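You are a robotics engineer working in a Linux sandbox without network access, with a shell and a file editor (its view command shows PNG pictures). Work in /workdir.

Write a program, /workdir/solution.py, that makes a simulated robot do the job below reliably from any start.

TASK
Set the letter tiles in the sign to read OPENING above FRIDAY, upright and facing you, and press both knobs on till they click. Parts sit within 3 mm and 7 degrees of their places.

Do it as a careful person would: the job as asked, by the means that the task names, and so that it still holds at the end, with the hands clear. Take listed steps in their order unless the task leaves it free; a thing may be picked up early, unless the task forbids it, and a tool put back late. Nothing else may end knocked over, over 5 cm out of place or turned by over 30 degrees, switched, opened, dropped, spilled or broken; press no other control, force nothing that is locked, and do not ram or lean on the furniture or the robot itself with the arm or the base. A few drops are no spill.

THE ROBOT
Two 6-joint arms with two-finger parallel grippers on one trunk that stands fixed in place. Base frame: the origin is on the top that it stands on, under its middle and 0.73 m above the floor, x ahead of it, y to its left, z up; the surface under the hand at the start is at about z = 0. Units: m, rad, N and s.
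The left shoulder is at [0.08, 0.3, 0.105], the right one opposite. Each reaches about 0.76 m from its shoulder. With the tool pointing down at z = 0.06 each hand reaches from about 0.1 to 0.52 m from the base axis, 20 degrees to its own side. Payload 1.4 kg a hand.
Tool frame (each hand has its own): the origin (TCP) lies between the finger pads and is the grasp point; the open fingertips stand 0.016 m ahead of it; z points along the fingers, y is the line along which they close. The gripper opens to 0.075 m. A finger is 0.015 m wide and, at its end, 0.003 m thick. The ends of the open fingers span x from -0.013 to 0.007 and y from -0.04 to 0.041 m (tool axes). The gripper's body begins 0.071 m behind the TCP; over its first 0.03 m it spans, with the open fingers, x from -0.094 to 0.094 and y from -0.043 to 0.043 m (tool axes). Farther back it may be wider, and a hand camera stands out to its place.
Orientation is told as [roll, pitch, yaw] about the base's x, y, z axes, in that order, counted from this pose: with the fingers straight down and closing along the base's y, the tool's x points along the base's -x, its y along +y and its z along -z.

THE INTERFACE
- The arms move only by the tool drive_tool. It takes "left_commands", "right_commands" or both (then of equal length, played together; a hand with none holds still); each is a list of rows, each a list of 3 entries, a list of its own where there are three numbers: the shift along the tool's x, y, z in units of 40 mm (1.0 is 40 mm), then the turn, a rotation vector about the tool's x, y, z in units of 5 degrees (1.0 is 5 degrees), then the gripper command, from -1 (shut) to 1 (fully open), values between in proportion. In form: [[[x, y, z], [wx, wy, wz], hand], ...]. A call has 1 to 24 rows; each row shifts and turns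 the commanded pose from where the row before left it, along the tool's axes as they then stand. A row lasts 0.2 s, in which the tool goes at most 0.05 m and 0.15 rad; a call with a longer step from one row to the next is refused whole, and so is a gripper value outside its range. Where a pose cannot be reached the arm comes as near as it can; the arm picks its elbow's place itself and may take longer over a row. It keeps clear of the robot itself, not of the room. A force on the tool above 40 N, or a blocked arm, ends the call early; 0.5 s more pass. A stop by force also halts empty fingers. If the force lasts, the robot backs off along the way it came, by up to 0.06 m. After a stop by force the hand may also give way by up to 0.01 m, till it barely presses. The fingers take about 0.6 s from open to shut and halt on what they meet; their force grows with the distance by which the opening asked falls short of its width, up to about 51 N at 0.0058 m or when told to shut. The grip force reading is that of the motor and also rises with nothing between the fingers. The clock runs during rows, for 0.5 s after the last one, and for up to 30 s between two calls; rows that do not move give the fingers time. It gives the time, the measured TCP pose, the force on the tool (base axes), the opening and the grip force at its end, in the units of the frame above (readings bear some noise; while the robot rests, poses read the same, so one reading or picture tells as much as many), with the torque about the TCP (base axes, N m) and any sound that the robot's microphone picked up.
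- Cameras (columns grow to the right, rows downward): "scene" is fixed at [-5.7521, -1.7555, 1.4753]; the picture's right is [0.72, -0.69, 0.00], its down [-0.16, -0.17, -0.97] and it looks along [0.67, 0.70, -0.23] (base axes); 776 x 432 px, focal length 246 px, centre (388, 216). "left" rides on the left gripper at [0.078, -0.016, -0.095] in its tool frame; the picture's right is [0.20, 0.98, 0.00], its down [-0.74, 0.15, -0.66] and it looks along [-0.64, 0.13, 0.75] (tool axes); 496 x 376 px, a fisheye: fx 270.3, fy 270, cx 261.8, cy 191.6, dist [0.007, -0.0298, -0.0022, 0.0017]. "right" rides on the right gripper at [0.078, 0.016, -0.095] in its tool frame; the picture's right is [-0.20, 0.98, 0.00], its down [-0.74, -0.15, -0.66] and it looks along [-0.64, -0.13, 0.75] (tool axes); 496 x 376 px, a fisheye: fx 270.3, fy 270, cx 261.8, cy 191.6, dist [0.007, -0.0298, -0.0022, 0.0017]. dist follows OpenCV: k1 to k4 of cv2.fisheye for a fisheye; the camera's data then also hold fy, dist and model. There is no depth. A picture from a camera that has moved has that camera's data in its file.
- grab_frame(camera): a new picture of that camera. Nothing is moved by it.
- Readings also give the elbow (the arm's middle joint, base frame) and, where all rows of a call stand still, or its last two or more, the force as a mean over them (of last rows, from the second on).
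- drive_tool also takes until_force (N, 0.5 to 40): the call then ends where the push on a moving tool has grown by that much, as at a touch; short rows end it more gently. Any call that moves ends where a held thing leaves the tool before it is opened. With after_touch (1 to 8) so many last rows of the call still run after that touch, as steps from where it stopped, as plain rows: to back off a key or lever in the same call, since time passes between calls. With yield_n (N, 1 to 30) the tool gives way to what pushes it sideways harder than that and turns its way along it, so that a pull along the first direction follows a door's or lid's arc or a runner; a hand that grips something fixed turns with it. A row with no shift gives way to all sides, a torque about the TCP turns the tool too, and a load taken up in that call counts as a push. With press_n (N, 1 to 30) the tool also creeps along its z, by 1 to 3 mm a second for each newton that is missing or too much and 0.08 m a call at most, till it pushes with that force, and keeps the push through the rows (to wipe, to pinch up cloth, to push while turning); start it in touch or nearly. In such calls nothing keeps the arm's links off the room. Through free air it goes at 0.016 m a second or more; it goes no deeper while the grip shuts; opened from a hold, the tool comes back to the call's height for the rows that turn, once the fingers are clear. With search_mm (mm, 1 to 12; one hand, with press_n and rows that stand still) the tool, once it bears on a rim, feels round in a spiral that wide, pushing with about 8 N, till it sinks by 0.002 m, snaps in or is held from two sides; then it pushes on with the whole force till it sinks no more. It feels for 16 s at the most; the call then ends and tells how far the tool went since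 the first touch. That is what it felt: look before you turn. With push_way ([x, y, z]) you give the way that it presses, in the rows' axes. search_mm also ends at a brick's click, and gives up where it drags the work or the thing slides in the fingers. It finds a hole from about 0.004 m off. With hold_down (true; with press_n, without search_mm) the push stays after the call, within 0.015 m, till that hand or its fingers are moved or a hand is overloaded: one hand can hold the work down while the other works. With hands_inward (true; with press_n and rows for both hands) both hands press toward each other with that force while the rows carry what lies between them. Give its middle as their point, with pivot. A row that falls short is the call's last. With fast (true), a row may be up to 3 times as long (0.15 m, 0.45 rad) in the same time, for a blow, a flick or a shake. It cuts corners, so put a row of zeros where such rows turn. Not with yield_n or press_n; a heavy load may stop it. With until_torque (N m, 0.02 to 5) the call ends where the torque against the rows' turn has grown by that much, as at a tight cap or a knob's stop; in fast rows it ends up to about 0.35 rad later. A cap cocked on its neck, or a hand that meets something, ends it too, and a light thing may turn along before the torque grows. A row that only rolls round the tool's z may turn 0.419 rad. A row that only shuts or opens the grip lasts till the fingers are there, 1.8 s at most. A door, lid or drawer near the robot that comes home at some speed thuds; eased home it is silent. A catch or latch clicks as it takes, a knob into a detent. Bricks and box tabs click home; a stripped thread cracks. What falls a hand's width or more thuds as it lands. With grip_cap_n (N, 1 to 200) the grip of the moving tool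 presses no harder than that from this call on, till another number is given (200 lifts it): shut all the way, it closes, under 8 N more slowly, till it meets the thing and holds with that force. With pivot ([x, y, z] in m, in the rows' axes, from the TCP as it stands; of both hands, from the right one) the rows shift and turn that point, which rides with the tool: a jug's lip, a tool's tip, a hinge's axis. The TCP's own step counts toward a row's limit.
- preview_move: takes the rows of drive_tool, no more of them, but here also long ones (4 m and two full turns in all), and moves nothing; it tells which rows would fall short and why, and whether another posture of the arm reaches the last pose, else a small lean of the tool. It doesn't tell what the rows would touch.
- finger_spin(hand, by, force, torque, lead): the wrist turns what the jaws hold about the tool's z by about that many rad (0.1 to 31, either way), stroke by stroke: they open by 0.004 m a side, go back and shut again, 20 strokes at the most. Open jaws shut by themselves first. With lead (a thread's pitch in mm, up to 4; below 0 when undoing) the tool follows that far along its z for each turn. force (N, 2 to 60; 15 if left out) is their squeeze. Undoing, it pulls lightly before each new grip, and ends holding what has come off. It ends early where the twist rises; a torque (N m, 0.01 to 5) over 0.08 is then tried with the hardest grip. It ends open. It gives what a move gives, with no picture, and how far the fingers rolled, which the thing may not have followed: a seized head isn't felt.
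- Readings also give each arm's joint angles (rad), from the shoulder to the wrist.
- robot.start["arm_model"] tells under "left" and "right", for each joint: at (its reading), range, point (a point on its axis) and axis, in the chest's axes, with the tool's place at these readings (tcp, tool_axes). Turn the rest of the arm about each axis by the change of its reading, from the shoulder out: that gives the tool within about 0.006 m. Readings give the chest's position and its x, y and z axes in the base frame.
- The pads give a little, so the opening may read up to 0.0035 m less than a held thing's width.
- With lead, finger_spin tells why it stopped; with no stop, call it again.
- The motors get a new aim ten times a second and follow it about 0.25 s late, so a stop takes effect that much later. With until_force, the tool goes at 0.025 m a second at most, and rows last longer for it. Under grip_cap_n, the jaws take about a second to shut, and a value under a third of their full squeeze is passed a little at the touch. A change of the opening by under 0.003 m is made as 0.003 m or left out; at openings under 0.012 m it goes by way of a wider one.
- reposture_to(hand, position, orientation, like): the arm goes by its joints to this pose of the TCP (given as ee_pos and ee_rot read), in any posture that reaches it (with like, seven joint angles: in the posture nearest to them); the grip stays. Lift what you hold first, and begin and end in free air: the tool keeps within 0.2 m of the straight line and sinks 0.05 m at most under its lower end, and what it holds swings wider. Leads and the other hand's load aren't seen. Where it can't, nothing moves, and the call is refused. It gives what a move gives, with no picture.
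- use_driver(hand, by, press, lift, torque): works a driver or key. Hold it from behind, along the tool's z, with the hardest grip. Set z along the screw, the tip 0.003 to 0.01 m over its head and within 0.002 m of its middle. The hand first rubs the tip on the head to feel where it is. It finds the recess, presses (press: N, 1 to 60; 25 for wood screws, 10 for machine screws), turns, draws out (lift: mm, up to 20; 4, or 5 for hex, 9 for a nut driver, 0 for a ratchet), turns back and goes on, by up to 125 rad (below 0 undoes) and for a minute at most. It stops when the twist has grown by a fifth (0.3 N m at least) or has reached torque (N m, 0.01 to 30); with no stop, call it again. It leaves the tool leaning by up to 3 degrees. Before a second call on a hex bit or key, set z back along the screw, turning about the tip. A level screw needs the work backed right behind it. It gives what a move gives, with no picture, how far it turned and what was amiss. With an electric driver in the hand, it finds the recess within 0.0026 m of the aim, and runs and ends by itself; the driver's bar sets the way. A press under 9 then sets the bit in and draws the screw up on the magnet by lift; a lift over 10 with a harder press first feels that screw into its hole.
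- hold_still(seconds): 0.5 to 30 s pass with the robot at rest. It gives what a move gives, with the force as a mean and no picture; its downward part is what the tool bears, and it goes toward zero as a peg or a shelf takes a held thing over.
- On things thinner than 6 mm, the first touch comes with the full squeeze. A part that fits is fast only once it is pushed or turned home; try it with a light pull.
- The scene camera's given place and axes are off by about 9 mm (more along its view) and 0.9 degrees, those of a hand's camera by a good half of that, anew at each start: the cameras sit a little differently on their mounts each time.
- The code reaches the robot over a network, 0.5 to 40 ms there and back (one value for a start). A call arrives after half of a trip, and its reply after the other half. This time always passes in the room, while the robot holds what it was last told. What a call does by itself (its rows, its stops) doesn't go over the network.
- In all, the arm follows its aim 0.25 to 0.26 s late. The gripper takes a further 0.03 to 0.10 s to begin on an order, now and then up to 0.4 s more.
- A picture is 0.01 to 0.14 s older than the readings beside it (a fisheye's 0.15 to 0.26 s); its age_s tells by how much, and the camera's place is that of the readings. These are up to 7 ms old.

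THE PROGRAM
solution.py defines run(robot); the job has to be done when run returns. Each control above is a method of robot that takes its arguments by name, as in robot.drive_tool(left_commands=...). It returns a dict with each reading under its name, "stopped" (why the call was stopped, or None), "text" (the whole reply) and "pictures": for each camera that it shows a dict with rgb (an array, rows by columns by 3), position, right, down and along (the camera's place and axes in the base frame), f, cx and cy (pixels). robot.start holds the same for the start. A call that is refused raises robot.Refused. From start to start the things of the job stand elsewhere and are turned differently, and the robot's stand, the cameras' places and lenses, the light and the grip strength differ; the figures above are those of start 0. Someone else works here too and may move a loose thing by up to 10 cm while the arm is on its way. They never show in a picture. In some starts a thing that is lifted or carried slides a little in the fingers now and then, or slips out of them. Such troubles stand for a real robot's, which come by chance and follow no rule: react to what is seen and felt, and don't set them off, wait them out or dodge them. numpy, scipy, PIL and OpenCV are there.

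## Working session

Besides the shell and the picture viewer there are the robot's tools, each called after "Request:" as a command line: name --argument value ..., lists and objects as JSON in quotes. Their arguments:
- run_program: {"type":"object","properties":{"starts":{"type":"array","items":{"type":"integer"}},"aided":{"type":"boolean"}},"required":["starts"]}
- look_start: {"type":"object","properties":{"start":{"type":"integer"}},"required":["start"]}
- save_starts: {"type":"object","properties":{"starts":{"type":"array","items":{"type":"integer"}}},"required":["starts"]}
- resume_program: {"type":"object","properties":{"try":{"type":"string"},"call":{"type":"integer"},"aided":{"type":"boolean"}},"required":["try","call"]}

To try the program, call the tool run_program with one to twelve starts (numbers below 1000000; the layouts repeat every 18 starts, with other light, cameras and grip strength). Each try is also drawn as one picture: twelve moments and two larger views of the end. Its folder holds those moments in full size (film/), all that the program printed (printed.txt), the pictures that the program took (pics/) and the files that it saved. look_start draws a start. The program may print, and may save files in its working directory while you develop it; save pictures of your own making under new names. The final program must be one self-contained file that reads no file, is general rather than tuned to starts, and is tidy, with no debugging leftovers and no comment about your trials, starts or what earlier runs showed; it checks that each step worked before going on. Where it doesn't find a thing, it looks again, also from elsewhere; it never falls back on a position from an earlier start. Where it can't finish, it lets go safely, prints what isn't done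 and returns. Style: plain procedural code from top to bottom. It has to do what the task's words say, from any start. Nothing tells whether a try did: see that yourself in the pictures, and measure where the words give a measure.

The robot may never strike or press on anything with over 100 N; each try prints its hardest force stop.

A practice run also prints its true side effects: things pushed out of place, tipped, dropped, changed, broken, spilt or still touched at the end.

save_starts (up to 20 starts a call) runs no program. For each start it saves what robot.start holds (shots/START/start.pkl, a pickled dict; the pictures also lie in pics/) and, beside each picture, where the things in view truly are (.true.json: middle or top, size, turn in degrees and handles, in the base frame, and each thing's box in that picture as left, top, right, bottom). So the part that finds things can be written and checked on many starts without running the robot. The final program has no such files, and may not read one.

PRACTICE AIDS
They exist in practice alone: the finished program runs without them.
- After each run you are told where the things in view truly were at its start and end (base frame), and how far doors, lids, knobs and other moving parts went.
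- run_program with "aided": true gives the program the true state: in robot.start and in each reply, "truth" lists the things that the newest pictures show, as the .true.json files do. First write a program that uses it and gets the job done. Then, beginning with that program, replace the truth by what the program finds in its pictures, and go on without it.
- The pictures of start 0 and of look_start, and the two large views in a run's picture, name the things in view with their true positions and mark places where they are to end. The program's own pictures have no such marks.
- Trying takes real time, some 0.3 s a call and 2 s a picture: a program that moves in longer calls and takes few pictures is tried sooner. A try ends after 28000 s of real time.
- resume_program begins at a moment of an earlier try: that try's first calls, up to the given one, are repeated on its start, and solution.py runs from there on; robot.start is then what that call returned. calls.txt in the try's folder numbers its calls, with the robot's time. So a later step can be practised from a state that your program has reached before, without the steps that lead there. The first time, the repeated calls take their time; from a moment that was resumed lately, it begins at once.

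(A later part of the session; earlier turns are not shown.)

View /workdir/v/ov0.png

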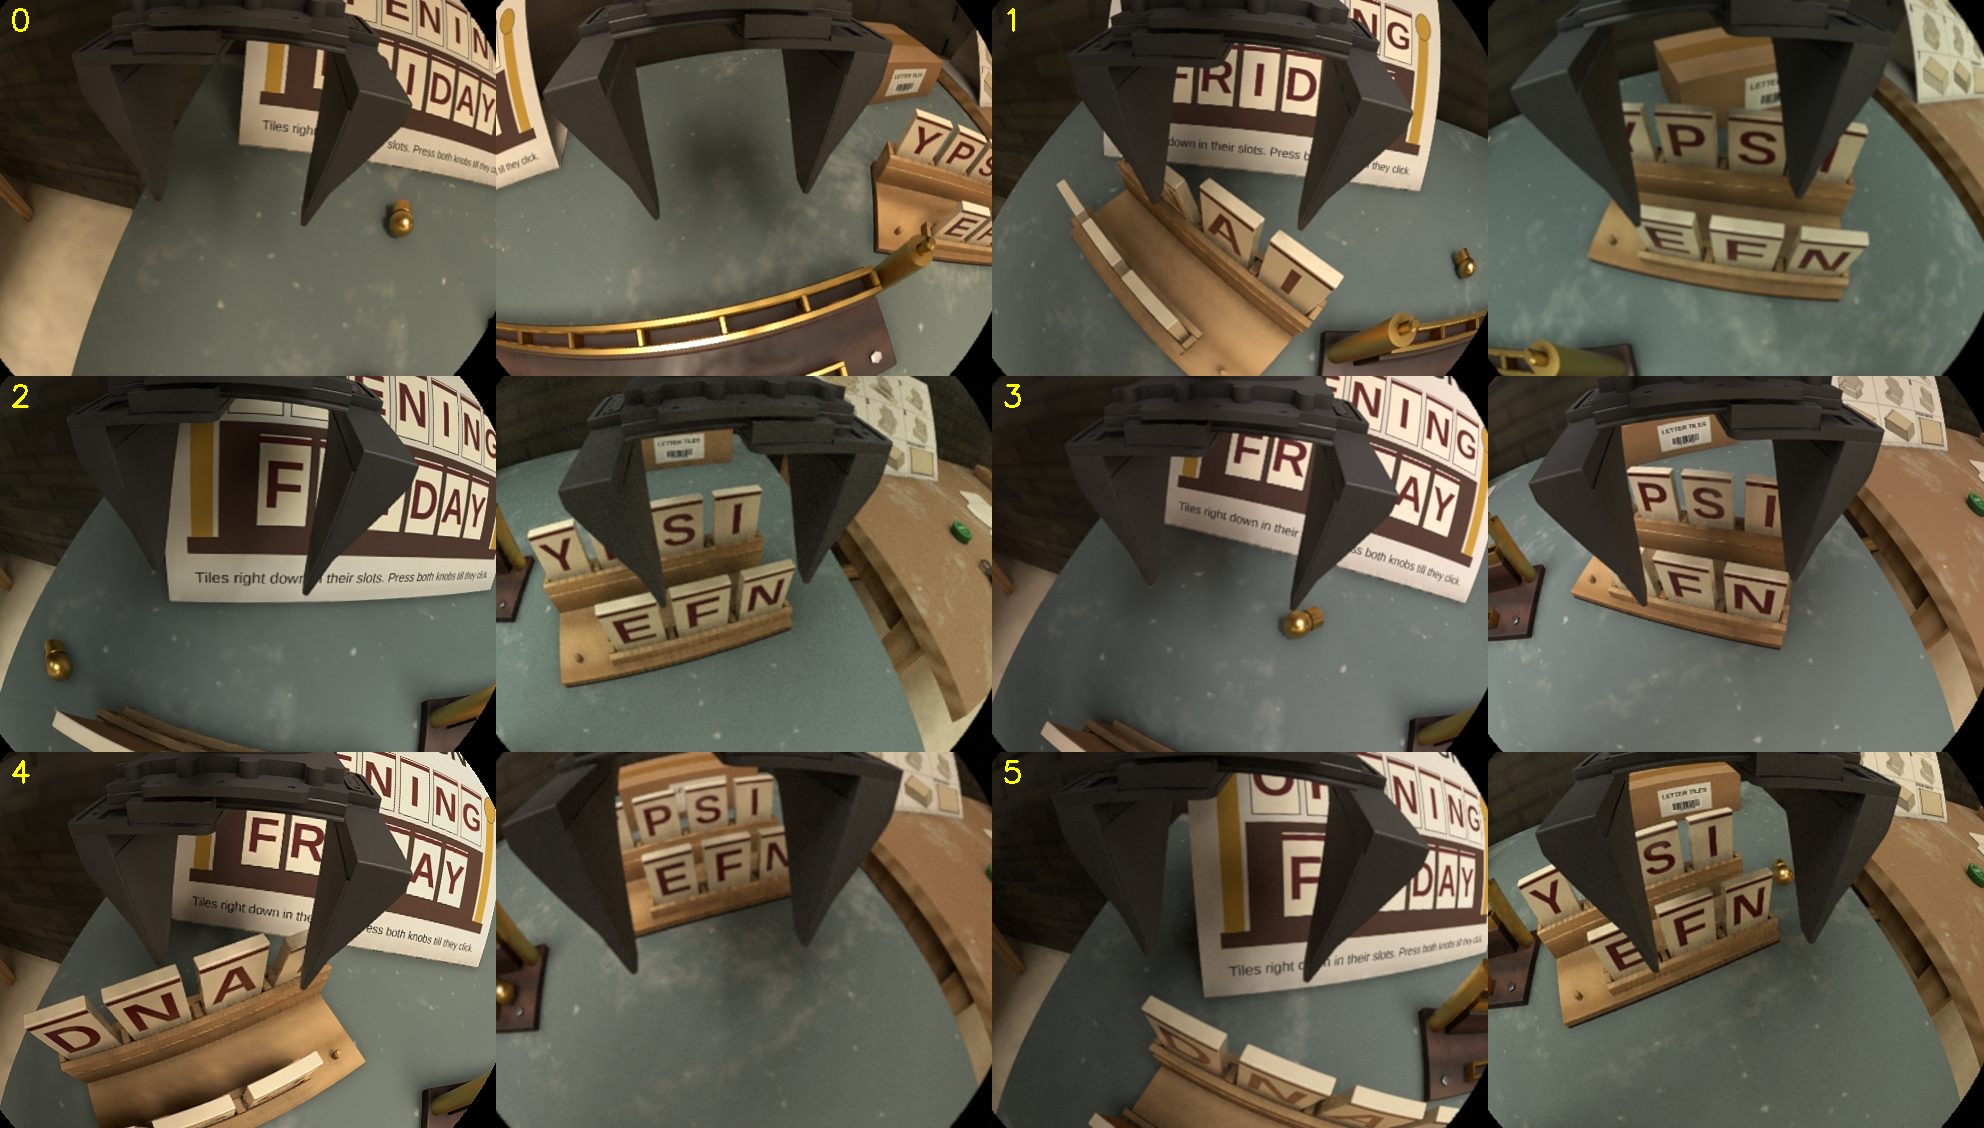

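View /workdir/shots/4/pics/000_scene.png

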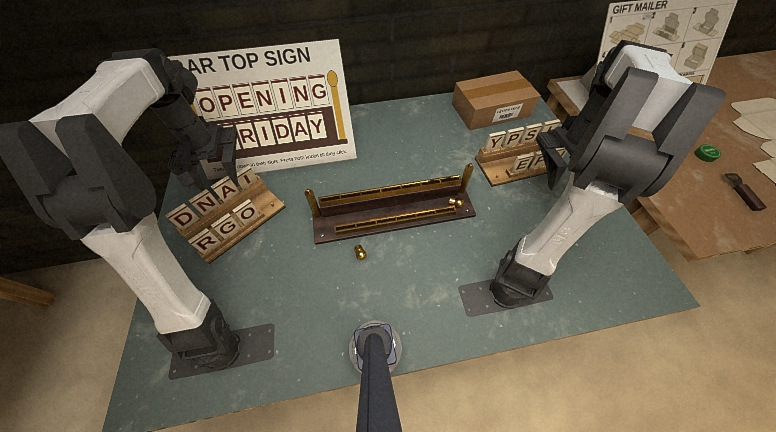

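View /workdir/shots/8/pics/000_scene.png

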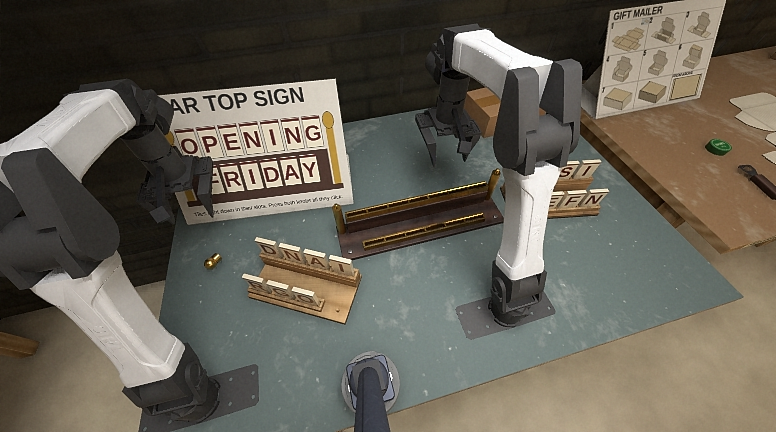

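```bash
cd /workdir && python3 -c "
import cv2,numpy as np
for part,ss in enumerate([[5,6,7,9],[10,11,12,13],[15,16,14,3]]):
    ims=[]
    for s in ss:
        im=cv2.imread(f'shots/{s}/pics/000_scene.png')
        im=cv2.resize(im,None,fx=1.25,fy=1.25,interpolation=cv2.INTER_CUBIC)
        cv2.putText(im,str(s),(10,30),0,1,(0,255,255),2)
        ims.append(im)
    cv2.imwrite(f'v/sc{part}.png',np.vstack([np.hstack(ims[i:i+2]) for i in (0,2)]))
"
```

```text
(no output)
```

View /workdir/v/sc0.png

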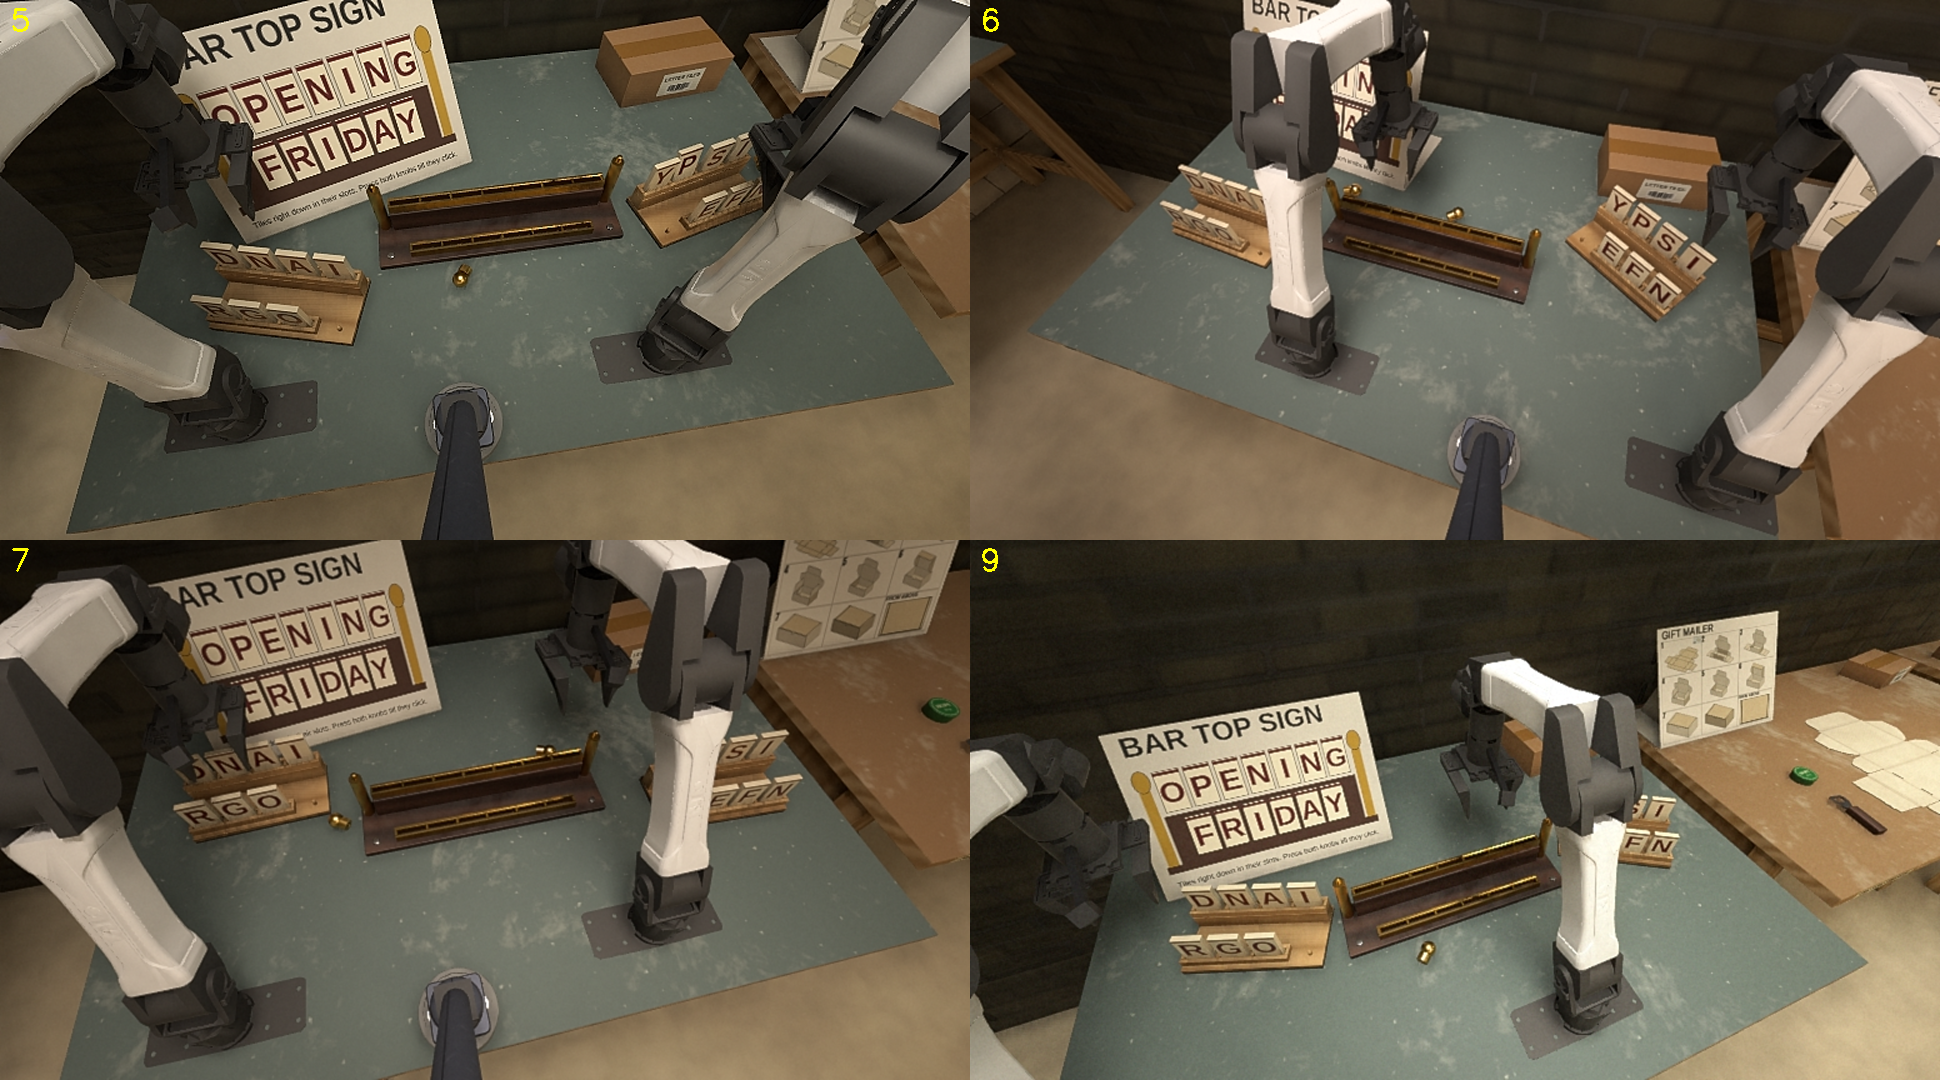

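View /workdir/v/sc1.png

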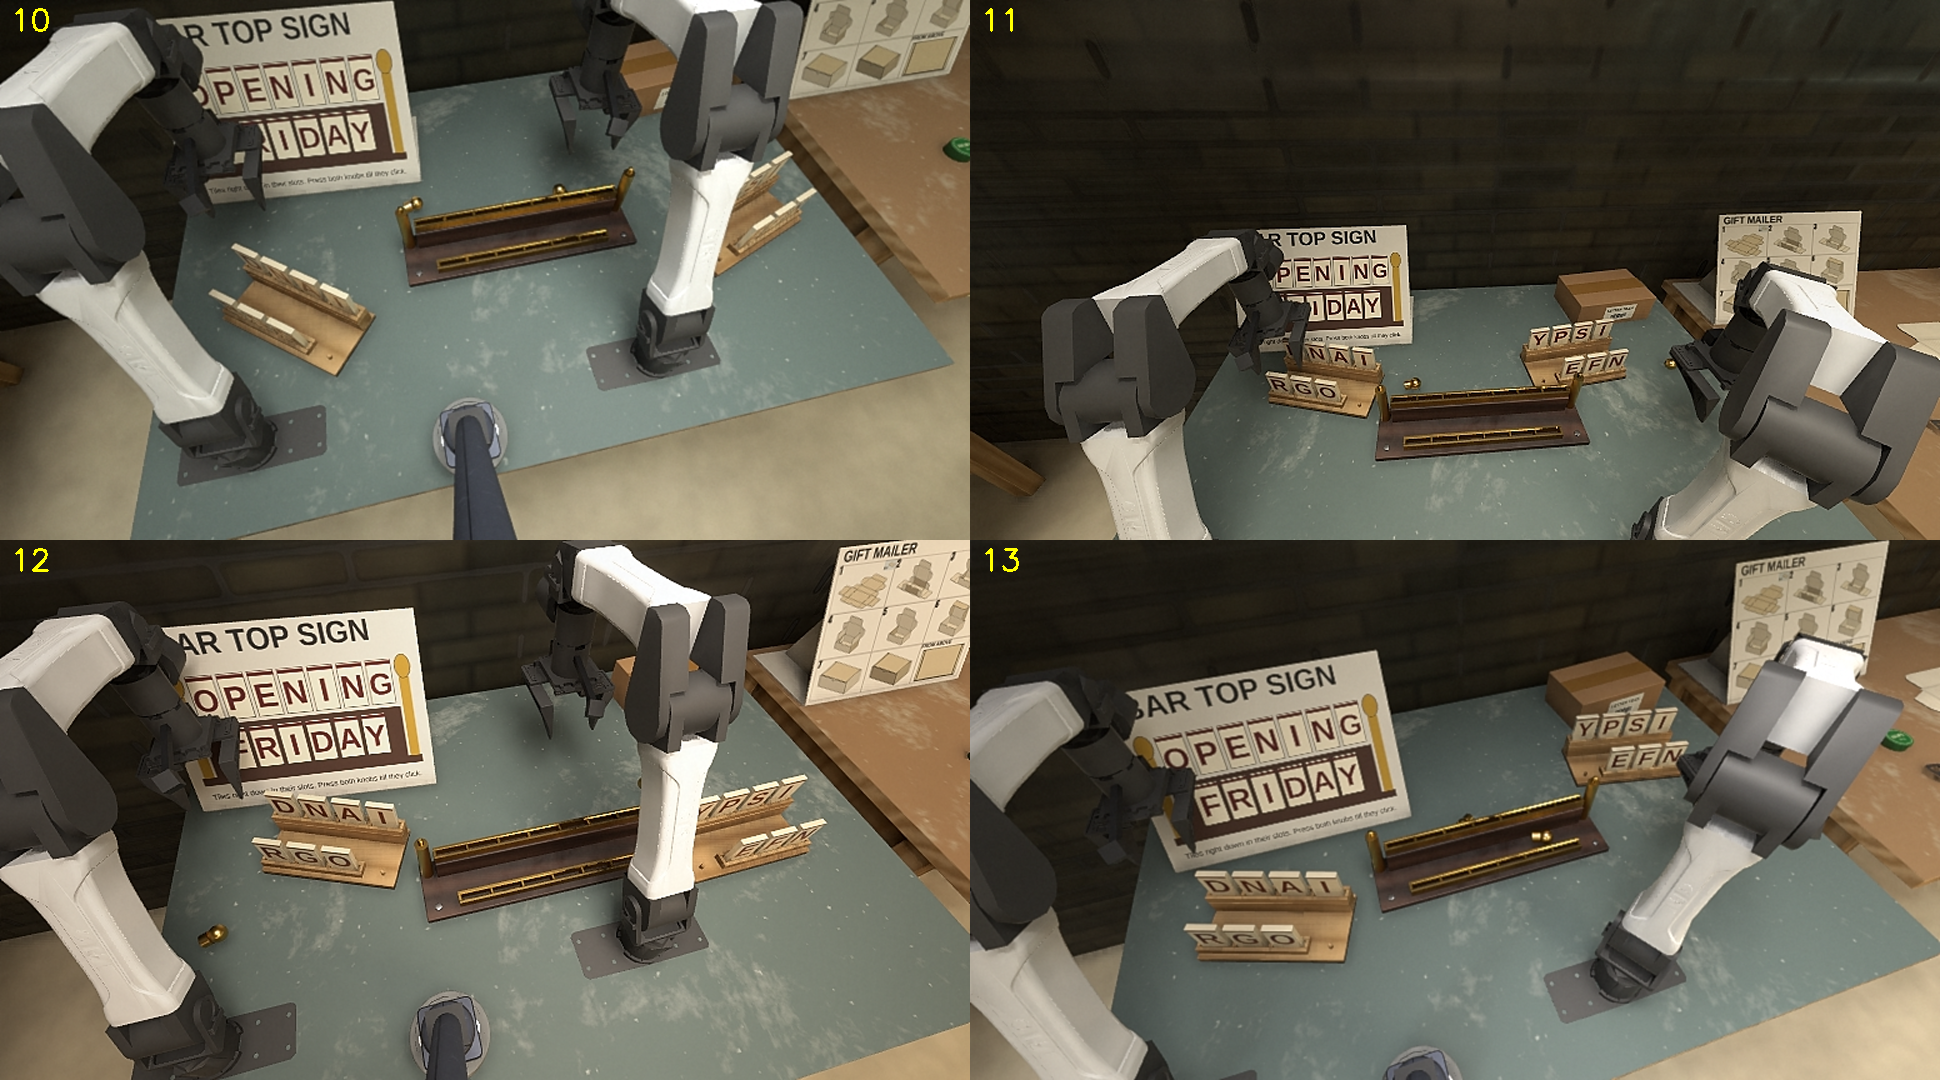

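View /workdir/v/sc2.png

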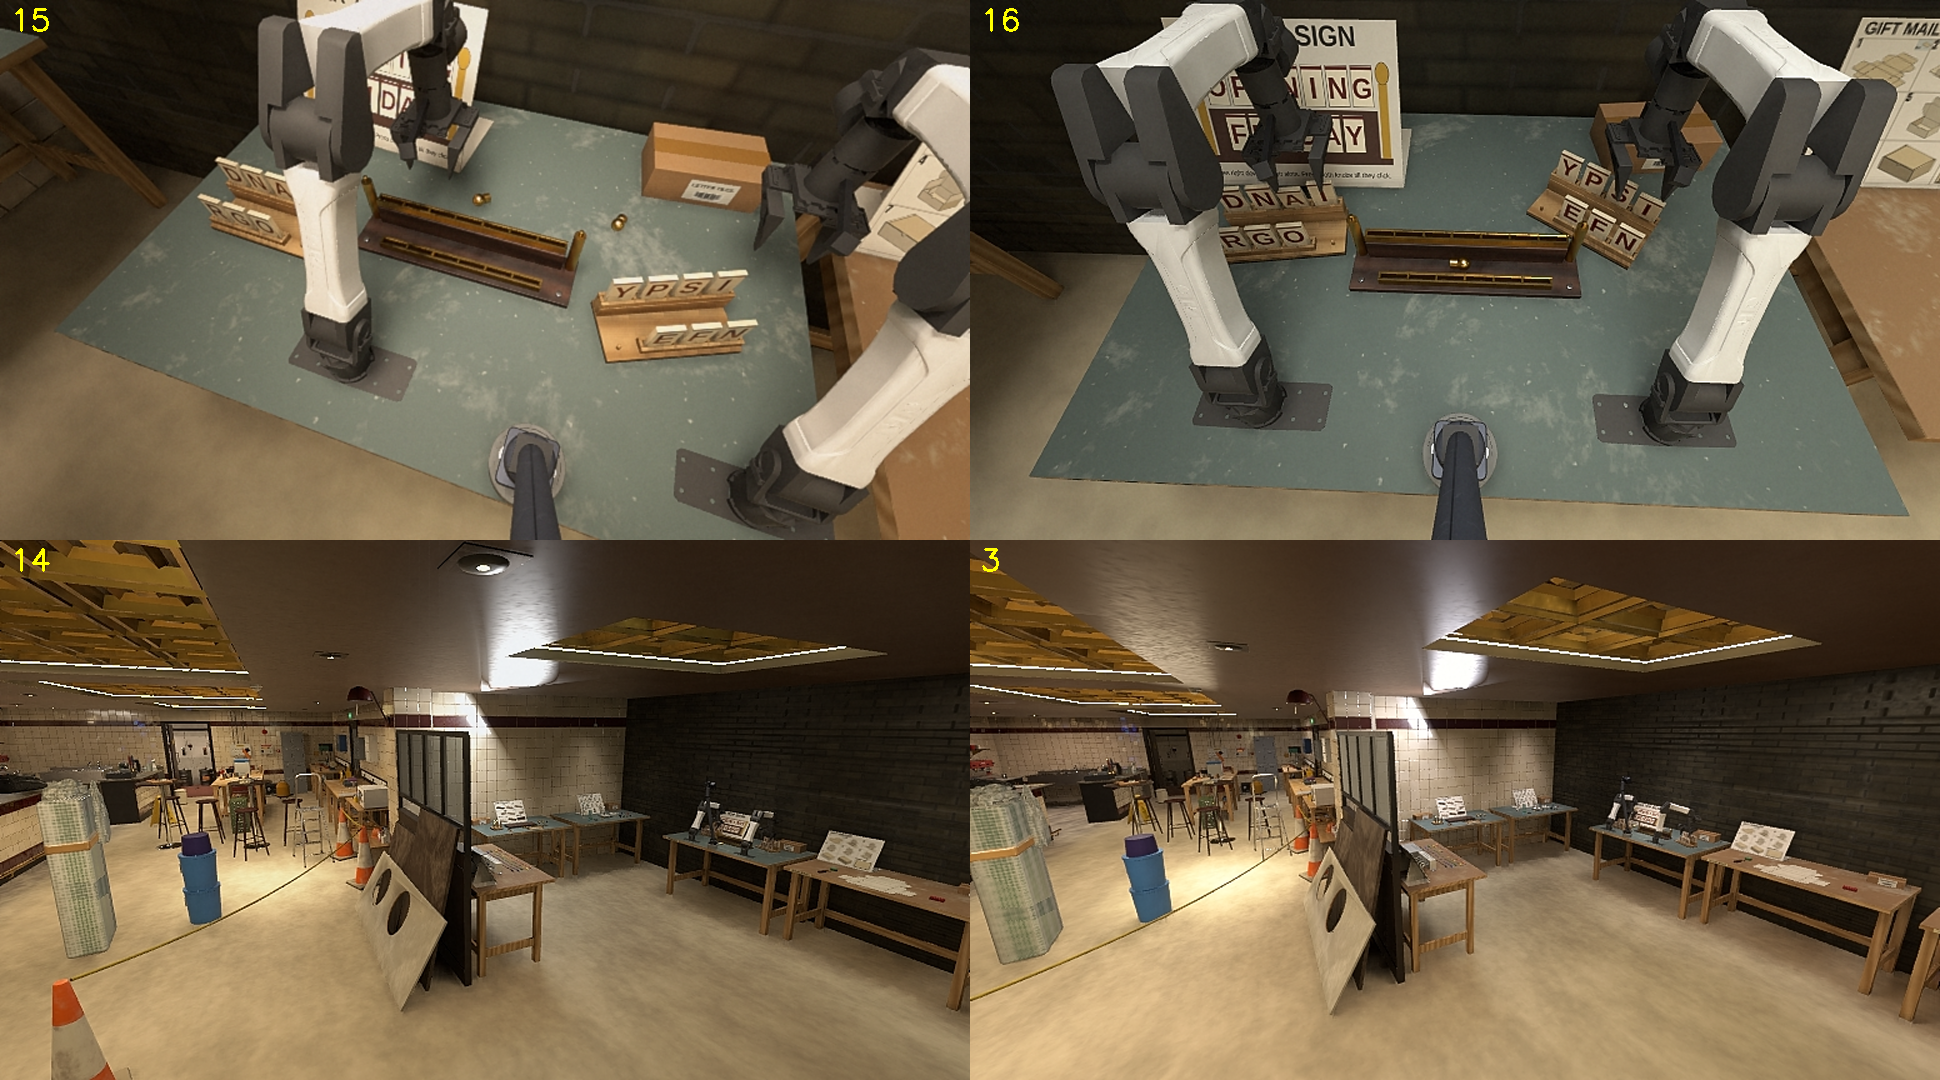

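Request:
save_starts --starts '[18,19,20,22,24,35,53,100]'

```text
shots/18: start.pkl, pics/000_scene.true.json, pics/000_right.true.json, pics/000_left.true.json
shots/19: start.pkl, pics/000_scene.true.json, pics/000_right.true.json, pics/000_left.true.json
shots/20: start.pkl, pics/000_scene.true.json, pics/000_right.true.json, pics/000_left.true.json
shots/22: start.pkl, pics/000_scene.true.json, pics/000_right.true.json, pics/000_left.true.json
shots/24: start.pkl, pics/000_scene.true.json, pics/000_right.true.json, pics/000_left.true.json
shots/35: start.pkl, pics/000_scene.true.json, pics/000_right.true.json, pics/000_left.true.json
start 53: the simulator could not run this start; take another
shots/100: start.pkl, pics/000_scene.true.json, pics/000_right.true.json, pics/000_left.true.json
```

```bash
cd /workdir && cat > solution.py <<'EOF'
import os, sys, time, pickle
import numpy as np
from scipy.spatial.transform import Rotation as Rot
R0 = np.diag([-1., 1., -1.])
def pose(r, h):
    T = np.eye(4); T[:3,:3] = Rot.from_euler('xyz', r[h+'_ee_rot']).as_matrix() @ R0; T[:3,3] = r[h+'_ee_pos']; return T
def run(robot):
    print(os.getcwd(), os.listdir('.'), os.path.exists('/workdir/shots'), sys.version, os.cpu_count())
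    print([m for m in dir(robot) if not m.startswith('_')])
    print(robot.start.keys())
    def go(tag, **k):
        t = time.time()
        r = robot.drive_tool(**k)
        print(tag, round(time.time()-t,2), r['clock'], r['stopped'], list(r['pictures']), r['right_ee_pos'], r['right_ee_rot'], r['right_wrist_force'], r['right_opening'], r['right_gripper_force'])
        return r
    Z = [0,0,0]
    r = go('up', right_commands=[[[0.5,0,-0.25],Z,1]]*4, left_commands=[[[0.5,0,-0.25],Z,1]]*4)
    print(r['text']); print(r.keys())
    for i in range(3): r = go('still', right_commands=[[Z,Z,1]])
    print(r['text'])
    for i in range(8): r = go('+1mm y', right_commands=[[[0,0.025,0],Z,1]])
    for i in range(8): r = go('-1mm y', right_commands=[[[0,-0.025,0],Z,1]])
    for i in range(8): r = go('+1mm x', right_commands=[[[0.025,0,0],Z,1]])
    for i in range(8): r = go('-1mm x', right_commands=[[[-0.025,0,0],Z,1]])
    for i in range(6): r = go('+2mm z', right_commands=[[[0,0,0.05],Z,1]])
    for i in range(6): r = go('-2mm z', right_commands=[[[0,0,-0.05],Z,1]])
    for g in (0.5, 0, -0.5, -0.76, -1, 1):
        r = go('grip %s'%g, right_commands=[[Z,Z,g]])
        t=time.time(); p = robot.grab_frame(camera='right'); print(time.time()-t, p['text'], p.keys())
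    p = robot.preview_move(right_commands=[[[-10,0,0],Z,1]]); print(p)
    p = robot.hold_still(seconds=0.5); print(p['text'])
EOF
```

```text
(no output)
```

Request:
run_program --starts '[4]' --aided true

```text
start 4: the program ran to its end; ended at 42 s after 62 calls; force stops 0; side effects: none; picture: runs/004_start4/film.png
truly, at the start (base frame, m): letter d tile middle [0.349, 0.382, 0.073], turned -54.0 degrees; letter n tile middle [0.38, 0.338, 0.073], turned -54.0 degrees; letter a tile middle [0.412, 0.294, 0.073], turned -54.0 degrees; letter i tile middle [0.439, 0.249, 0.073], turned -54.0 degrees; letter r tile middle [0.292, 0.341, 0.045], turned -54.0 degrees; letter g tile middle [0.324, 0.297, 0.045], turned -54.0 degrees; letter o tile middle [0.355, 0.253, 0.045], turned -54.0 degrees; letter y tile middle [0.436, -0.403, 0.073], turned -85.0 degrees; letter p tile middle [0.44, -0.457, 0.073], turned -85.0 degrees; letter i tile middle [0.449, -0.564, 0.073], turned -85.0 degrees; letter e tile middle [0.37, -0.463, 0.045], turned -85.0 degrees; letter f tile middle [0.375, -0.516, 0.045], turned -85.0 degrees; letter n tile middle [0.379, -0.57, 0.045], turned -85.0 degrees; sign knob middle [0.212, 0.0, 0.012], turned -75.0 degrees; sign knob middle [0.298, -0.262, 0.024], turned -33.0 degrees; tile holder middle [0.368, 0.295, 0.026], turned -54.0 degrees
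truly, at the end (base frame, m): letter d tile middle [0.349, 0.382, 0.073], turned -54.0 degrees; letter n tile middle [0.376, 0.335, 0.073], turned -54.0 degrees; letter a tile middle [0.412, 0.294, 0.073], turned -54.0 degrees; letter i tile middle [0.439, 0.249, 0.073], turned -54.0 degrees; letter r tile middle [0.292, 0.341, 0.045], turned -54.0 degrees; letter g tile middle [0.324, 0.297, 0.045], turned -54.0 degrees; letter o tile middle [0.355, 0.253, 0.045], turned -54.0 degrees; letter y tile middle [0.436, -0.403, 0.073], turned -85.0 degrees; letter p tile middle [0.44, -0.457, 0.073], turned -85.0 degrees; letter i tile middle [0.449, -0.564, 0.073], turned -85.0 degrees; letter e tile middle [0.37, -0.463, 0.045], turned -85.0 degrees; letter f tile middle [0.375, -0.516, 0.045], turned -85.0 degrees; letter n tile middle [0.379, -0.57, 0.045], turned -85.0 degrees; sign knob middle [0.212, 0.0, 0.012], turned -75.0 degrees; sign knob middle [0.298, -0.262, 0.024], turned -33.0 degrees; tile holder middle [0.368, 0.295, 0.026], turned -54.0 degrees
 0.066], 'yaw': -54.0, 'tilt': 0, 'foot_top_z': [0.012, 0.078]}, {'name': 'letter g tile', 'centre': [0.324, 0.297, 0.045], 'size': [0.044, 0.009, 0.066], 'yaw': -54.0, 'tilt': 0, 'foot_top_z': [0.012, 0.078]}, {'name': 'letter o tile', 'centre': [0.355, 0.253, 0.045], 'size': [0.044, 0.009, 0.066], 'yaw': -54.0, 'tilt': 0, 'foot_top_z': [0.012, 0.078]}, {'name': 'letter y tile', 'centre': [0.436, -0.403, 0.073], 'size': [0.044, 0.009, 0.066], 'yaw': -85.0, 'tilt': 0, 'foot_top_z': [0.04, 0.106]}, {'name': 'letter p tile', 'centre': [0.44, -0.457, 0.073], 'size': [0.044, 0.009, 0.066], 'yaw': -85.0, 'tilt': 0, 'foot_top_z': [0.04, 0.106]}, {'name': 'letter i tile', 'centre': [0.449, -0.564, 0.073], 'size': [0.044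, 0.009, 0.066], 'yaw': -85.0, 'tilt': 0, 'foot_top_z': [0.04, 0.106]}, {'name': 'letter e tile', 'centre': [0.37, -0.463, 0.045], 'size': [0.044, 0.009, 0.066], 'yaw': -85.0, 'tilt': 0, 'foot_top_z': [0.012, 0.078]}, {'name': 'letter f tile', 'centre': [0.375, -0.516, 0.045], 'size': [0.044, 0.009, 0.066], 'yaw': -85.0, 'tilt': 0, 'foot_top_z': [0.012, 0.078]}, {'name': 'letter n tile', 'centre': [0.379, -0.57, 0.045], 'size': [0.044, 0.009, 0.066], 'yaw': -85.0, 'tilt': 0, 'foot_top_z': [0.012, 0.078]}, {'name': 'sign knob', 'centre': [0.212, 0.0, 0.012], 'size': [0.026, 0.025, 0.036], 'yaw': -75.0, 'tilt': 84, 'foot_top_z': [-0.002, 0.026]}, {'name': 'sign knob', 'centre': [0.298, -0.262, 0.024], 'size': [0.026, 0.025, 0.036], 'yaw': -33.0, 'tilt': 84, 'foot_top_z': [0.01, 0.038]}, {'name': 'tile holder', 'centre': [0.368, 0.295, 0.026], 'size': [0.22, 0.11, 0.052], 'yaw': -54.0, 'tilt': 0, 'foot_top_z': [0.0, 0.052]}], 'pictures': {}}
clock: 42.3
left_ee_pos: [0.3225, 0.2942, 0.1562]
left_ee_rot: [-0.012, -0.026, 0.0]
left_wrist_force: [1.5, 0.2, 0.6]
left_mean force: [1.43, 0.01, 0.47]
left_wrist_torque: [0.05, -0.01, 0.0]
left_opening: 0.075
left_gripper_force: 0.1
left_joint angles: [0.012, 0.113, 0.0, 1.578, 1.424, 1.559, 0.012]
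left_elbow: [0.1099, 0.2991, 0.3672]
right_ee_pos: [0.1545, -0.4965, 0.1624]
right_ee_rot: [0.0, 0.014, -0.007]
right_wrist_force: [-1.7, 0.5, -0.9]
right_mean force: [-1.25, 0.43, -1.45]
right_wrist_torque: [-0.01, -0.03, -0.02]
right_opening: 0.075
right_gripper_force: 0.0
right_joint angles: [-0.949, -0.103, 0.0, 1.777, 1.477, 1.581, -0.942]
right_elbow: [0.056, -0.2942, 0.3679]
chest position: [-0.0, -0.0001, 0.1052]
chest axes: [[1.0, 0.0, 0.0], [0.0, 1.0, 0.0], [0.0, 0.0, 1.0]]
head pan, tilt: [-0.188, 1.007]
```

```bash
cd /workdir && ls runs/004_start4 runs/004_start4/pics | head -30; ls runs/004_start4/pics | wc -l; cut -c1-330 runs/004_start4/printed.txt | head -150; head -5 runs/004_start4/calls.txt
```

```text
runs/004_start4:
calls.txt
film
film.png
pics
printed.txt
solution.py

runs/004_start4/pics:
000_left.json
000_left.png
000_right.json
000_right.png
000_scene.json
000_scene.png
057_right.json
057_right.png
059_right.json
059_right.png
061_right.json
061_right.png
063_right.json
063_right.png
065_right.json
065_right.png
068_right.json
068_right.png
18
/workdir/runs/004_start4 ['.link', 'solution.py', 'printed.txt', 'pics'] True 3.13.15 (main, Aug  5 2026, 12:25:43) [GCC 15.3.0] 2
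['Refused', 'start']
dict_keys(['stopped', 'text', 'clock', 'left_ee_pos', 'left_ee_rot', 'left_wrist_force', 'left_wrist_torque', 'left_opening', 'left_gripper_force', 'left_joint angles', 'left_elbow', 'right_ee_pos', 'right_ee_rot', 'right_wrist_force', 'right_wrist_torque', 'right_opening', 'right_gripper_force', 'right_joint angles', 'right_elb
up 2.58 1.4 None [] [0.1613, -0.5003, 0.1649] [-0.01, 0.005, -0.025] [1.9, -1.4, 1.6] 0.075 0.0
clock: 1.4
left_ee_pos: [0.3255, 0.2939, 0.157]
left_ee_rot: [-0.013, -0.033, 0.0]
left_wrist_force: [2.3, 0.5, 1.3]
left_wrist_torque: [-0.02, -0.04, -0.01]
left_opening: 0.075
left_gripper_force: 0.2
left_joint angles: [0.012, 0.117, 0.0, 1.567, 1.422, 1.559, 0.012]
left_elbow: [0.111, 0.299, 0.367]
right_ee_pos: [0.1613, -0.5003, 0.1649]
right_ee_rot: [-0.01, 0.005, -0.025]
right_wrist_force: [1.9, -1.4, 1.6]
right_wrist_torque: [-0.01, 0.0, -0.02]
right_opening: 0.075
right_gripper_force: 0.0
right_joint angles: [-0.939, -0.086, 0.0, 1.749, 1.473, 1.581, -0.915]
right_elbow: [0.059, -0.298, 0.3681]
left joints allow a turn about the tool's z of: [2.094, -2.094]
right joints allow a turn about the tool's z of: [3.316, -1.047]
chest position: [-0.0, -0.0001, 0.1052]
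chest axes: [[1.0, 0.0, 0.0], [0.0, 1.0, 0.0], [0.0, 0.0, 1.0]]
head pan, tilt: [-0.188, 1.007]
dict_keys(['stopped', 'text', 'clock', 'left_ee_pos', 'left_ee_rot', 'left_wrist_force', 'left_wrist_torque', 'left_opening', 'left_gripper_force', 'left_joint angles', 'left_elbow', 'right_ee_pos', 'right_ee_rot', 'right_wrist_force', 'right_wrist_torque', 'right_opening', 'right_gripper_force', 'right_joint angles', 'right_elb
still 1.58 2.2 None [] [0.1602, -0.4996, 0.165] [-0.005, 0.009, -0.016] [2.1, -0.8, 1.7] 0.075 0.1
still 1.29 2.9 None [] [0.1601, -0.4996, 0.165] [-0.005, 0.009, -0.016] [1.7, -0.8, 1.4] 0.075 0.0
still 0.95 3.6 None [] [0.1601, -0.4995, 0.1649] [-0.005, 0.009, -0.016] [1.8, -2.2, 1.2] 0.075 0.0
clock: 3.6
left_ee_pos: [0.3244, 0.2941, 0.1566]
left_ee_rot: [-0.013, -0.031, 0.0]
left_wrist_force: [1.7, 0.5, 1.3]
left_mean force: [2.17, -0.33, 1.12]
left_wrist_torque: [-0.01, -0.02, 0.04]
left_opening: 0.075
left_gripper_force: 0.0
left_joint angles: [0.012, 0.117, 0.0, 1.571, 1.422, 1.559, 0.012]
left_elbow: [0.111, 0.299, 0.367]
right_ee_pos: [0.1601, -0.4995, 0.1649]
right_ee_rot: [-0.005, 0.009, -0.016]
right_wrist_force: [1.8, -2.2, 1.2]
right_mean force: [1.81, -0.95, 1.13]
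right_wrist_torque: [-0.01, -0.02, -0.03]
right_opening: 0.075
right_gripper_force: 0.0
right_joint angles: [-0.939, -0.086, 0.0, 1.751, 1.478, 1.581, -0.925]
right_elbow: [0.059, -0.298, 0.3681]
right joints allow a turn about the tool's z of: [3.316, -1.047]
chest position: [-0.0, -0.0001, 0.1052]
chest axes: [[1.0, 0.0, 0.0], [0.0, 1.0, 0.0], [0.0, 0.0, 1.0]]
head pan, tilt: [-0.188, 1.007]
+1mm y 1.12 4.3 None [] [0.1597, -0.4991, 0.1646] [-0.004, 0.01, -0.016] [1.1, -1.3, 1.1] 0.075 0.1
+1mm y 0.89 5.1 None [] [0.1598, -0.4986, 0.1647] [-0.004, 0.01, -0.016] [2.5, -1.8, 1.3] 0.075 0.1
+1mm y 2.41 5.8 None [] [0.1599, -0.4981, 0.1652] [-0.005, 0.01, -0.014] [1.2, -1.6, 1.4] 0.075 0.0
+1mm y 1.49 6.5 None [] [0.1596, -0.4973, 0.1652] [-0.003, 0.011, -0.012] [0.4, -1.2, 0.9] 0.075 0.0
+1mm y 1.16 7.2 None [] [0.159, -0.4964, 0.1646] [-0.003, 0.011, -0.012] [1.7, -2.2, 1.2] 0.075 0.0
+1mm y 1.43 8.0 None [] [0.1587, -0.4954, 0.1655] [-0.005, 0.011, -0.011] [2.1, -1.7, 1.1] 0.075 0.0
+1mm y 1.39 8.7 None [] [0.1585, -0.4949, 0.1649] [-0.001, 0.011, -0.011] [0.0, -2.8, 2.0] 0.075 0.0
+1mm y 1.19 9.4 None [] [0.1576, -0.494, 0.1647] [-0.001, 0.012, -0.011] [1.2, -2.2, 0.9] 0.075 0.0
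-1mm y 1.51 10.1 None [] [0.1576, -0.4939, 0.1646] [-0.001, 0.012, -0.011] [0.5, -1.2, 1.7] 0.075 0.0
-1mm y 2.1 10.8 None [] [0.1575, -0.4941, 0.1646] [-0.001, 0.012, -0.011] [0.7, -0.6, -0.1] 0.075 0.0
-1mm y 1.13 11.6 None [] [0.1574, -0.4942, 0.1645] [-0.001, 0.012, -0.012] [0.3, -0.7, 0.6] 0.075 0.1
-1mm y 1.21 12.3 None [] [0.1574, -0.4942, 0.1645] [-0.001, 0.012, -0.012] [-0.1, -0.3, -0.1] 0.075 0.0
-1mm y 0.98 13.0 None [] [0.157, -0.4943, 0.1645] [-0.002, 0.012, -0.014] [0.6, 0.9, -0.8] 0.075 0.1
-1mm y 0.99 13.7 None [] [0.1567, -0.4946, 0.1645] [-0.002, 0.012, -0.014] [0.5, -0.4, -0.7] 0.075 0.0
-1mm y 1.57 14.5 None [] [0.1567, -0.4946, 0.1644] [-0.002, 0.012, -0.014] [-0.1, 1.9, -0.7] 0.075 0.2
-1mm y 1.42 15.2 None [] [0.1567, -0.4947, 0.1644] [-0.002, 0.012, -0.016] [0.1, 1.1, -0.7] 0.075 0.0
+1mm x 1.87 15.9 None [] [0.1566, -0.4948, 0.1645] [-0.002, 0.012, -0.014] [0.4, 1.3, 0.0] 0.075 0.0
+1mm x 1.71 16.6 None [] [0.1557, -0.4958, 0.1645] [-0.002, 0.012, -0.016] [1.0, 0.3, 0.1] 0.075 0.0
+1mm x 1.4 17.4 None [] [0.1554, -0.4961, 0.1646] [-0.002, 0.012, -0.014] [0.2, 1.5, -0.8] 0.075 0.0
+1mm x 1.35 18.1 None [] [0.1548, -0.4965, 0.1647] [-0.002, 0.012, -0.014] [0.5, 0.5, -0.4] 0.075 0.0
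+1mm x 0.91 18.8 None [] [0.154, -0.4969, 0.1647] [-0.002, 0.012, -0.014] [0.7, -0.2, -0.5] 0.075 0.1
+1mm x 1.03 19.5 None [] [0.1532, -0.4977, 0.1648] [-0.002, 0.012, -0.016] [1.6, 0.6, -0.2] 0.075 0.1
+1mm x 1.08 20.2 None [] [0.1523, -0.4979, 0.1649] [-0.002, 0.012, -0.014] [0.1, -0.9, 0.8] 0.075 0.0
+1mm x 1.75 21.0 None [] [0.1518, -0.4983, 0.1649] [-0.002, 0.012, -0.014] [1.4, -0.9, 0.6] 0.075 0.0
-1mm x 0.88 21.7 None [] [0.1518, -0.4983, 0.1648] [-0.002, 0.012, -0.014] [0.9, -1.3, 1.1] 0.075 0.1
-1mm x 1.09 22.4 None [] [0.1518, -0.4982, 0.1648] [-0.002, 0.012, -0.014] [1.9, -0.3, 1.5] 0.075 0.0
-1mm x 1.09 23.1 None [] [0.1521, -0.4979, 0.1647] [-0.002, 0.012, -0.012] [-0.3, 0.2, -0.5] 0.075 0.1
-1mm x 1.29 23.9 None [] [0.1523, -0.4977, 0.1647] [-0.002, 0.012, -0.012] [-0.8, -0.2, -0.3] 0.075 0.0
-1mm x 1.12 24.6 None [] [0.1528, -0.4975, 0.1647] [-0.002, 0.012, -0.01] [0.4, -0.1, -0.4] 0.075 0.0
-1mm x 1.34 25.3 None [] [0.153, -0.4972, 0.1644] [-0.002, 0.012, -0.009] [-1.0, 0.8, 0.2] 0.075 0.0
-1mm x 1.81 26.0 None [] [0.1531, -0.4972, 0.1644] [-0.002, 0.012, -0.009] [-1.3, 0.2, -1.3] 0.075 0.1
-1mm x 1.2 26.8 None [] [0.1542, -0.4969, 0.1644] [-0.002, 0.012, -0.007] [-1.2, 0.6, -1.6] 0.075 0.0
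+2mm z 0.99 27.5 None [] [0.1544, -0.497, 0.1643] [-0.002, 0.012, -0.007] [-0.4, -0.2, 0.2] 0.075 0.0
+2mm z 0.99 28.2 None [] [0.1545, -0.4973, 0.1642] [-0.003, 0.011, -0.007] [-0.8, 0.3, 0.9] 0.075 0.0
+2mm z 1.07 28.9 None [] [0.1543, -0.4973, 0.1638] [-0.003, 0.011, -0.007] [-0.3, -0.4, 2.0] 0.075 0.0
+2mm z 0.95 29.6 None [] [0.1543, -0.4971, 0.1621] [-0.002, 0.012, -0.007] [-0.7, -1.3, 1.6] 0.075 0.1
+2mm z 1.19 30.4 None [] [0.1544, -0.4972, 0.1596] [0.0, 0.012, -0.007] [-0.8, -1.4, 0.3] 0.075 0.0
+2mm z 1.9 31.1 None [] [0.1545, -0.4976, 0.1581] [0.0, 0.012, -0.007] [-0.5, -1.5, 1.2] 0.075 0.1
-2mm z 0.91 31.8 None [] [0.1542, -0.4969, 0.1574] [0.002, 0.014, -0.007] [-0.4, -0.5, 1.0] 0.075 0.0
-2mm z 0.95 32.5 None [] [0.1541, -0.4967, 0.1575] [0.003, 0.016, -0.005] [-0.4, -0.2, -0.4] 0.075 0.0
-2mm z 0.86 33.2 None [] [0.154, -0.4964, 0.1576] [0.003, 0.016, -0.005] [-1.4, 0.3, -0.5] 0.075 0.1
-2mm z 0.91 34.0 None [] [0.1541, -0.4964, 0.1576] [0.003, 0.016, -0.005] [-1.6, 1.2, -2.7] 0.075 0.1
-2mm z 1.04 34.7 None [] [0.1544, -0.4967, 0.1594] [0.002, 0.014, -0.005] [-2.2, 0.5, -2.2] 0.075 0.1
-2mm z 0.92 35.4 None [] [0.1545, -0.4966, 0.1616] [0.002, 0.014, -0.007] [-2.2, 0.9, -1.8] 0.075 0.0
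grip 0.5 1.96 36.4 None [] [0.1544, -0.4965, 0.1621] [0.002, 0.014, -0.007] [-0.1, 0.6, -2.4] 0.056 0.1
1.419236660003662 taken dict_keys(['stopped', 'text', 'taken', 'truth', 'pictures'])
grip 0 1.24 37.3 None [] [0.1544, -0.4966, 0.1621] [0.002, 0.014, -0.007] [-1.1, 1.1, -2.4] 0.038 0.0
1.3273544311523438 taken dict_keys(['stopped', 'text', 'taken', 'truth', 'pictures'])
grip -0.5 1.18 38.2 None [] [0.1542, -0.4965, 0.1621] [0.002, 0.014, -0.005] [-1.7, 0.8, -1.5] 0.019 0.0
1.2685761451721191 taken dict_keys(['stopped', 'text', 'taken', 'truth', 'pictures'])
grip -0.76 1.19 39.2 None [] [0.1543, -0.4964, 0.1621] [0.002, 0.014, -0.009] [-1.4, 1.7, -1.7] 0.01 0.0
1.3345057964324951 taken dict_keys(['stopped', 'text', 'taken', 'truth', 'pictures'])
grip -1 1.35 40.1 None [] [0.1543, -0.4965, 0.1622] [0.0, 0.014, -0.009] [-0.5, 1.0, -1.6] 0.0 42.2
1.34377121925354 taken dict_keys(['stopped', 'text', 'taken', 'truth', 'pictures'])
grip 1 1.61 41.2 None [] [0.1544, -0.4965, 0.1623] [0.0, 0.014, -0.007] [-1.2, 0.5, -1.0] 0.075 0.2
1.8953862190246582 taken dict_keys(['stopped', 'text', 'taken', 'truth', 'pictures'])
{'stopped': None, 'text': 'right hand would fall short: row 1 (row 1: joint 4 at its end (1 is at the shoulder); short by 0.241 m and 0.0 rad; no clear posture reaches the last pose from here)', 'right hand would fall short': 'row 1 (row 1: joint 4 at its end (1 is at the shoulder); short by 0.241 m and 0.0 rad; no clear posture
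clock: 42.3
left_ee_pos: [0.3225, 0.2942, 0.1562]
left_ee_rot: [-0.012, -0.026, 0.0]
left_wrist_force: [1.5, 0.2, 0.6]
left_mean force: [1.43, 0.01, 0.47]
left_wrist_torque: [0.05, -0.01, 0.0]
left_opening: 0.075
left_gripper_force: 0.1
left_joint angles: [0.012, 0.113, 0.0, 1.578, 1.424, 1.559, 0.012]
left_elbow: [0.1099, 0.2991, 0.3672]
right_ee_pos: [0.1545, -0.4965, 0.1624]
right_ee_rot: [0.0, 0.014, -0.007]
right_wrist_force: [-1.7, 0.5, -0.9]
right_mean force: [-1.25, 0.43, -1.45]
right_wrist_torque: [-0.01, -0.03, -0.02]
right_opening: 0.075
right_gripper_force: 0.0
right_joint angles: [-0.949, -0.103, 0.0, 1.777, 1.477, 1.581, -0.942]
right_elbow: [0.056, -0.2942, 0.3679]
chest position: [-0.0, -0.0001, 0.1052]
chest axes: [[1.0, 0.0, 0.0], [0.0, 1.0, 0.0], [0.0, 0.0, 1.0]]
head pan, tilt: [-0.188, 1.007]
1 1.4 s drive_tool
2 2.2 s drive_tool
3 2.9 s drive_tool
4 3.6 s drive_tool
5 4.3 s drive_tool
```

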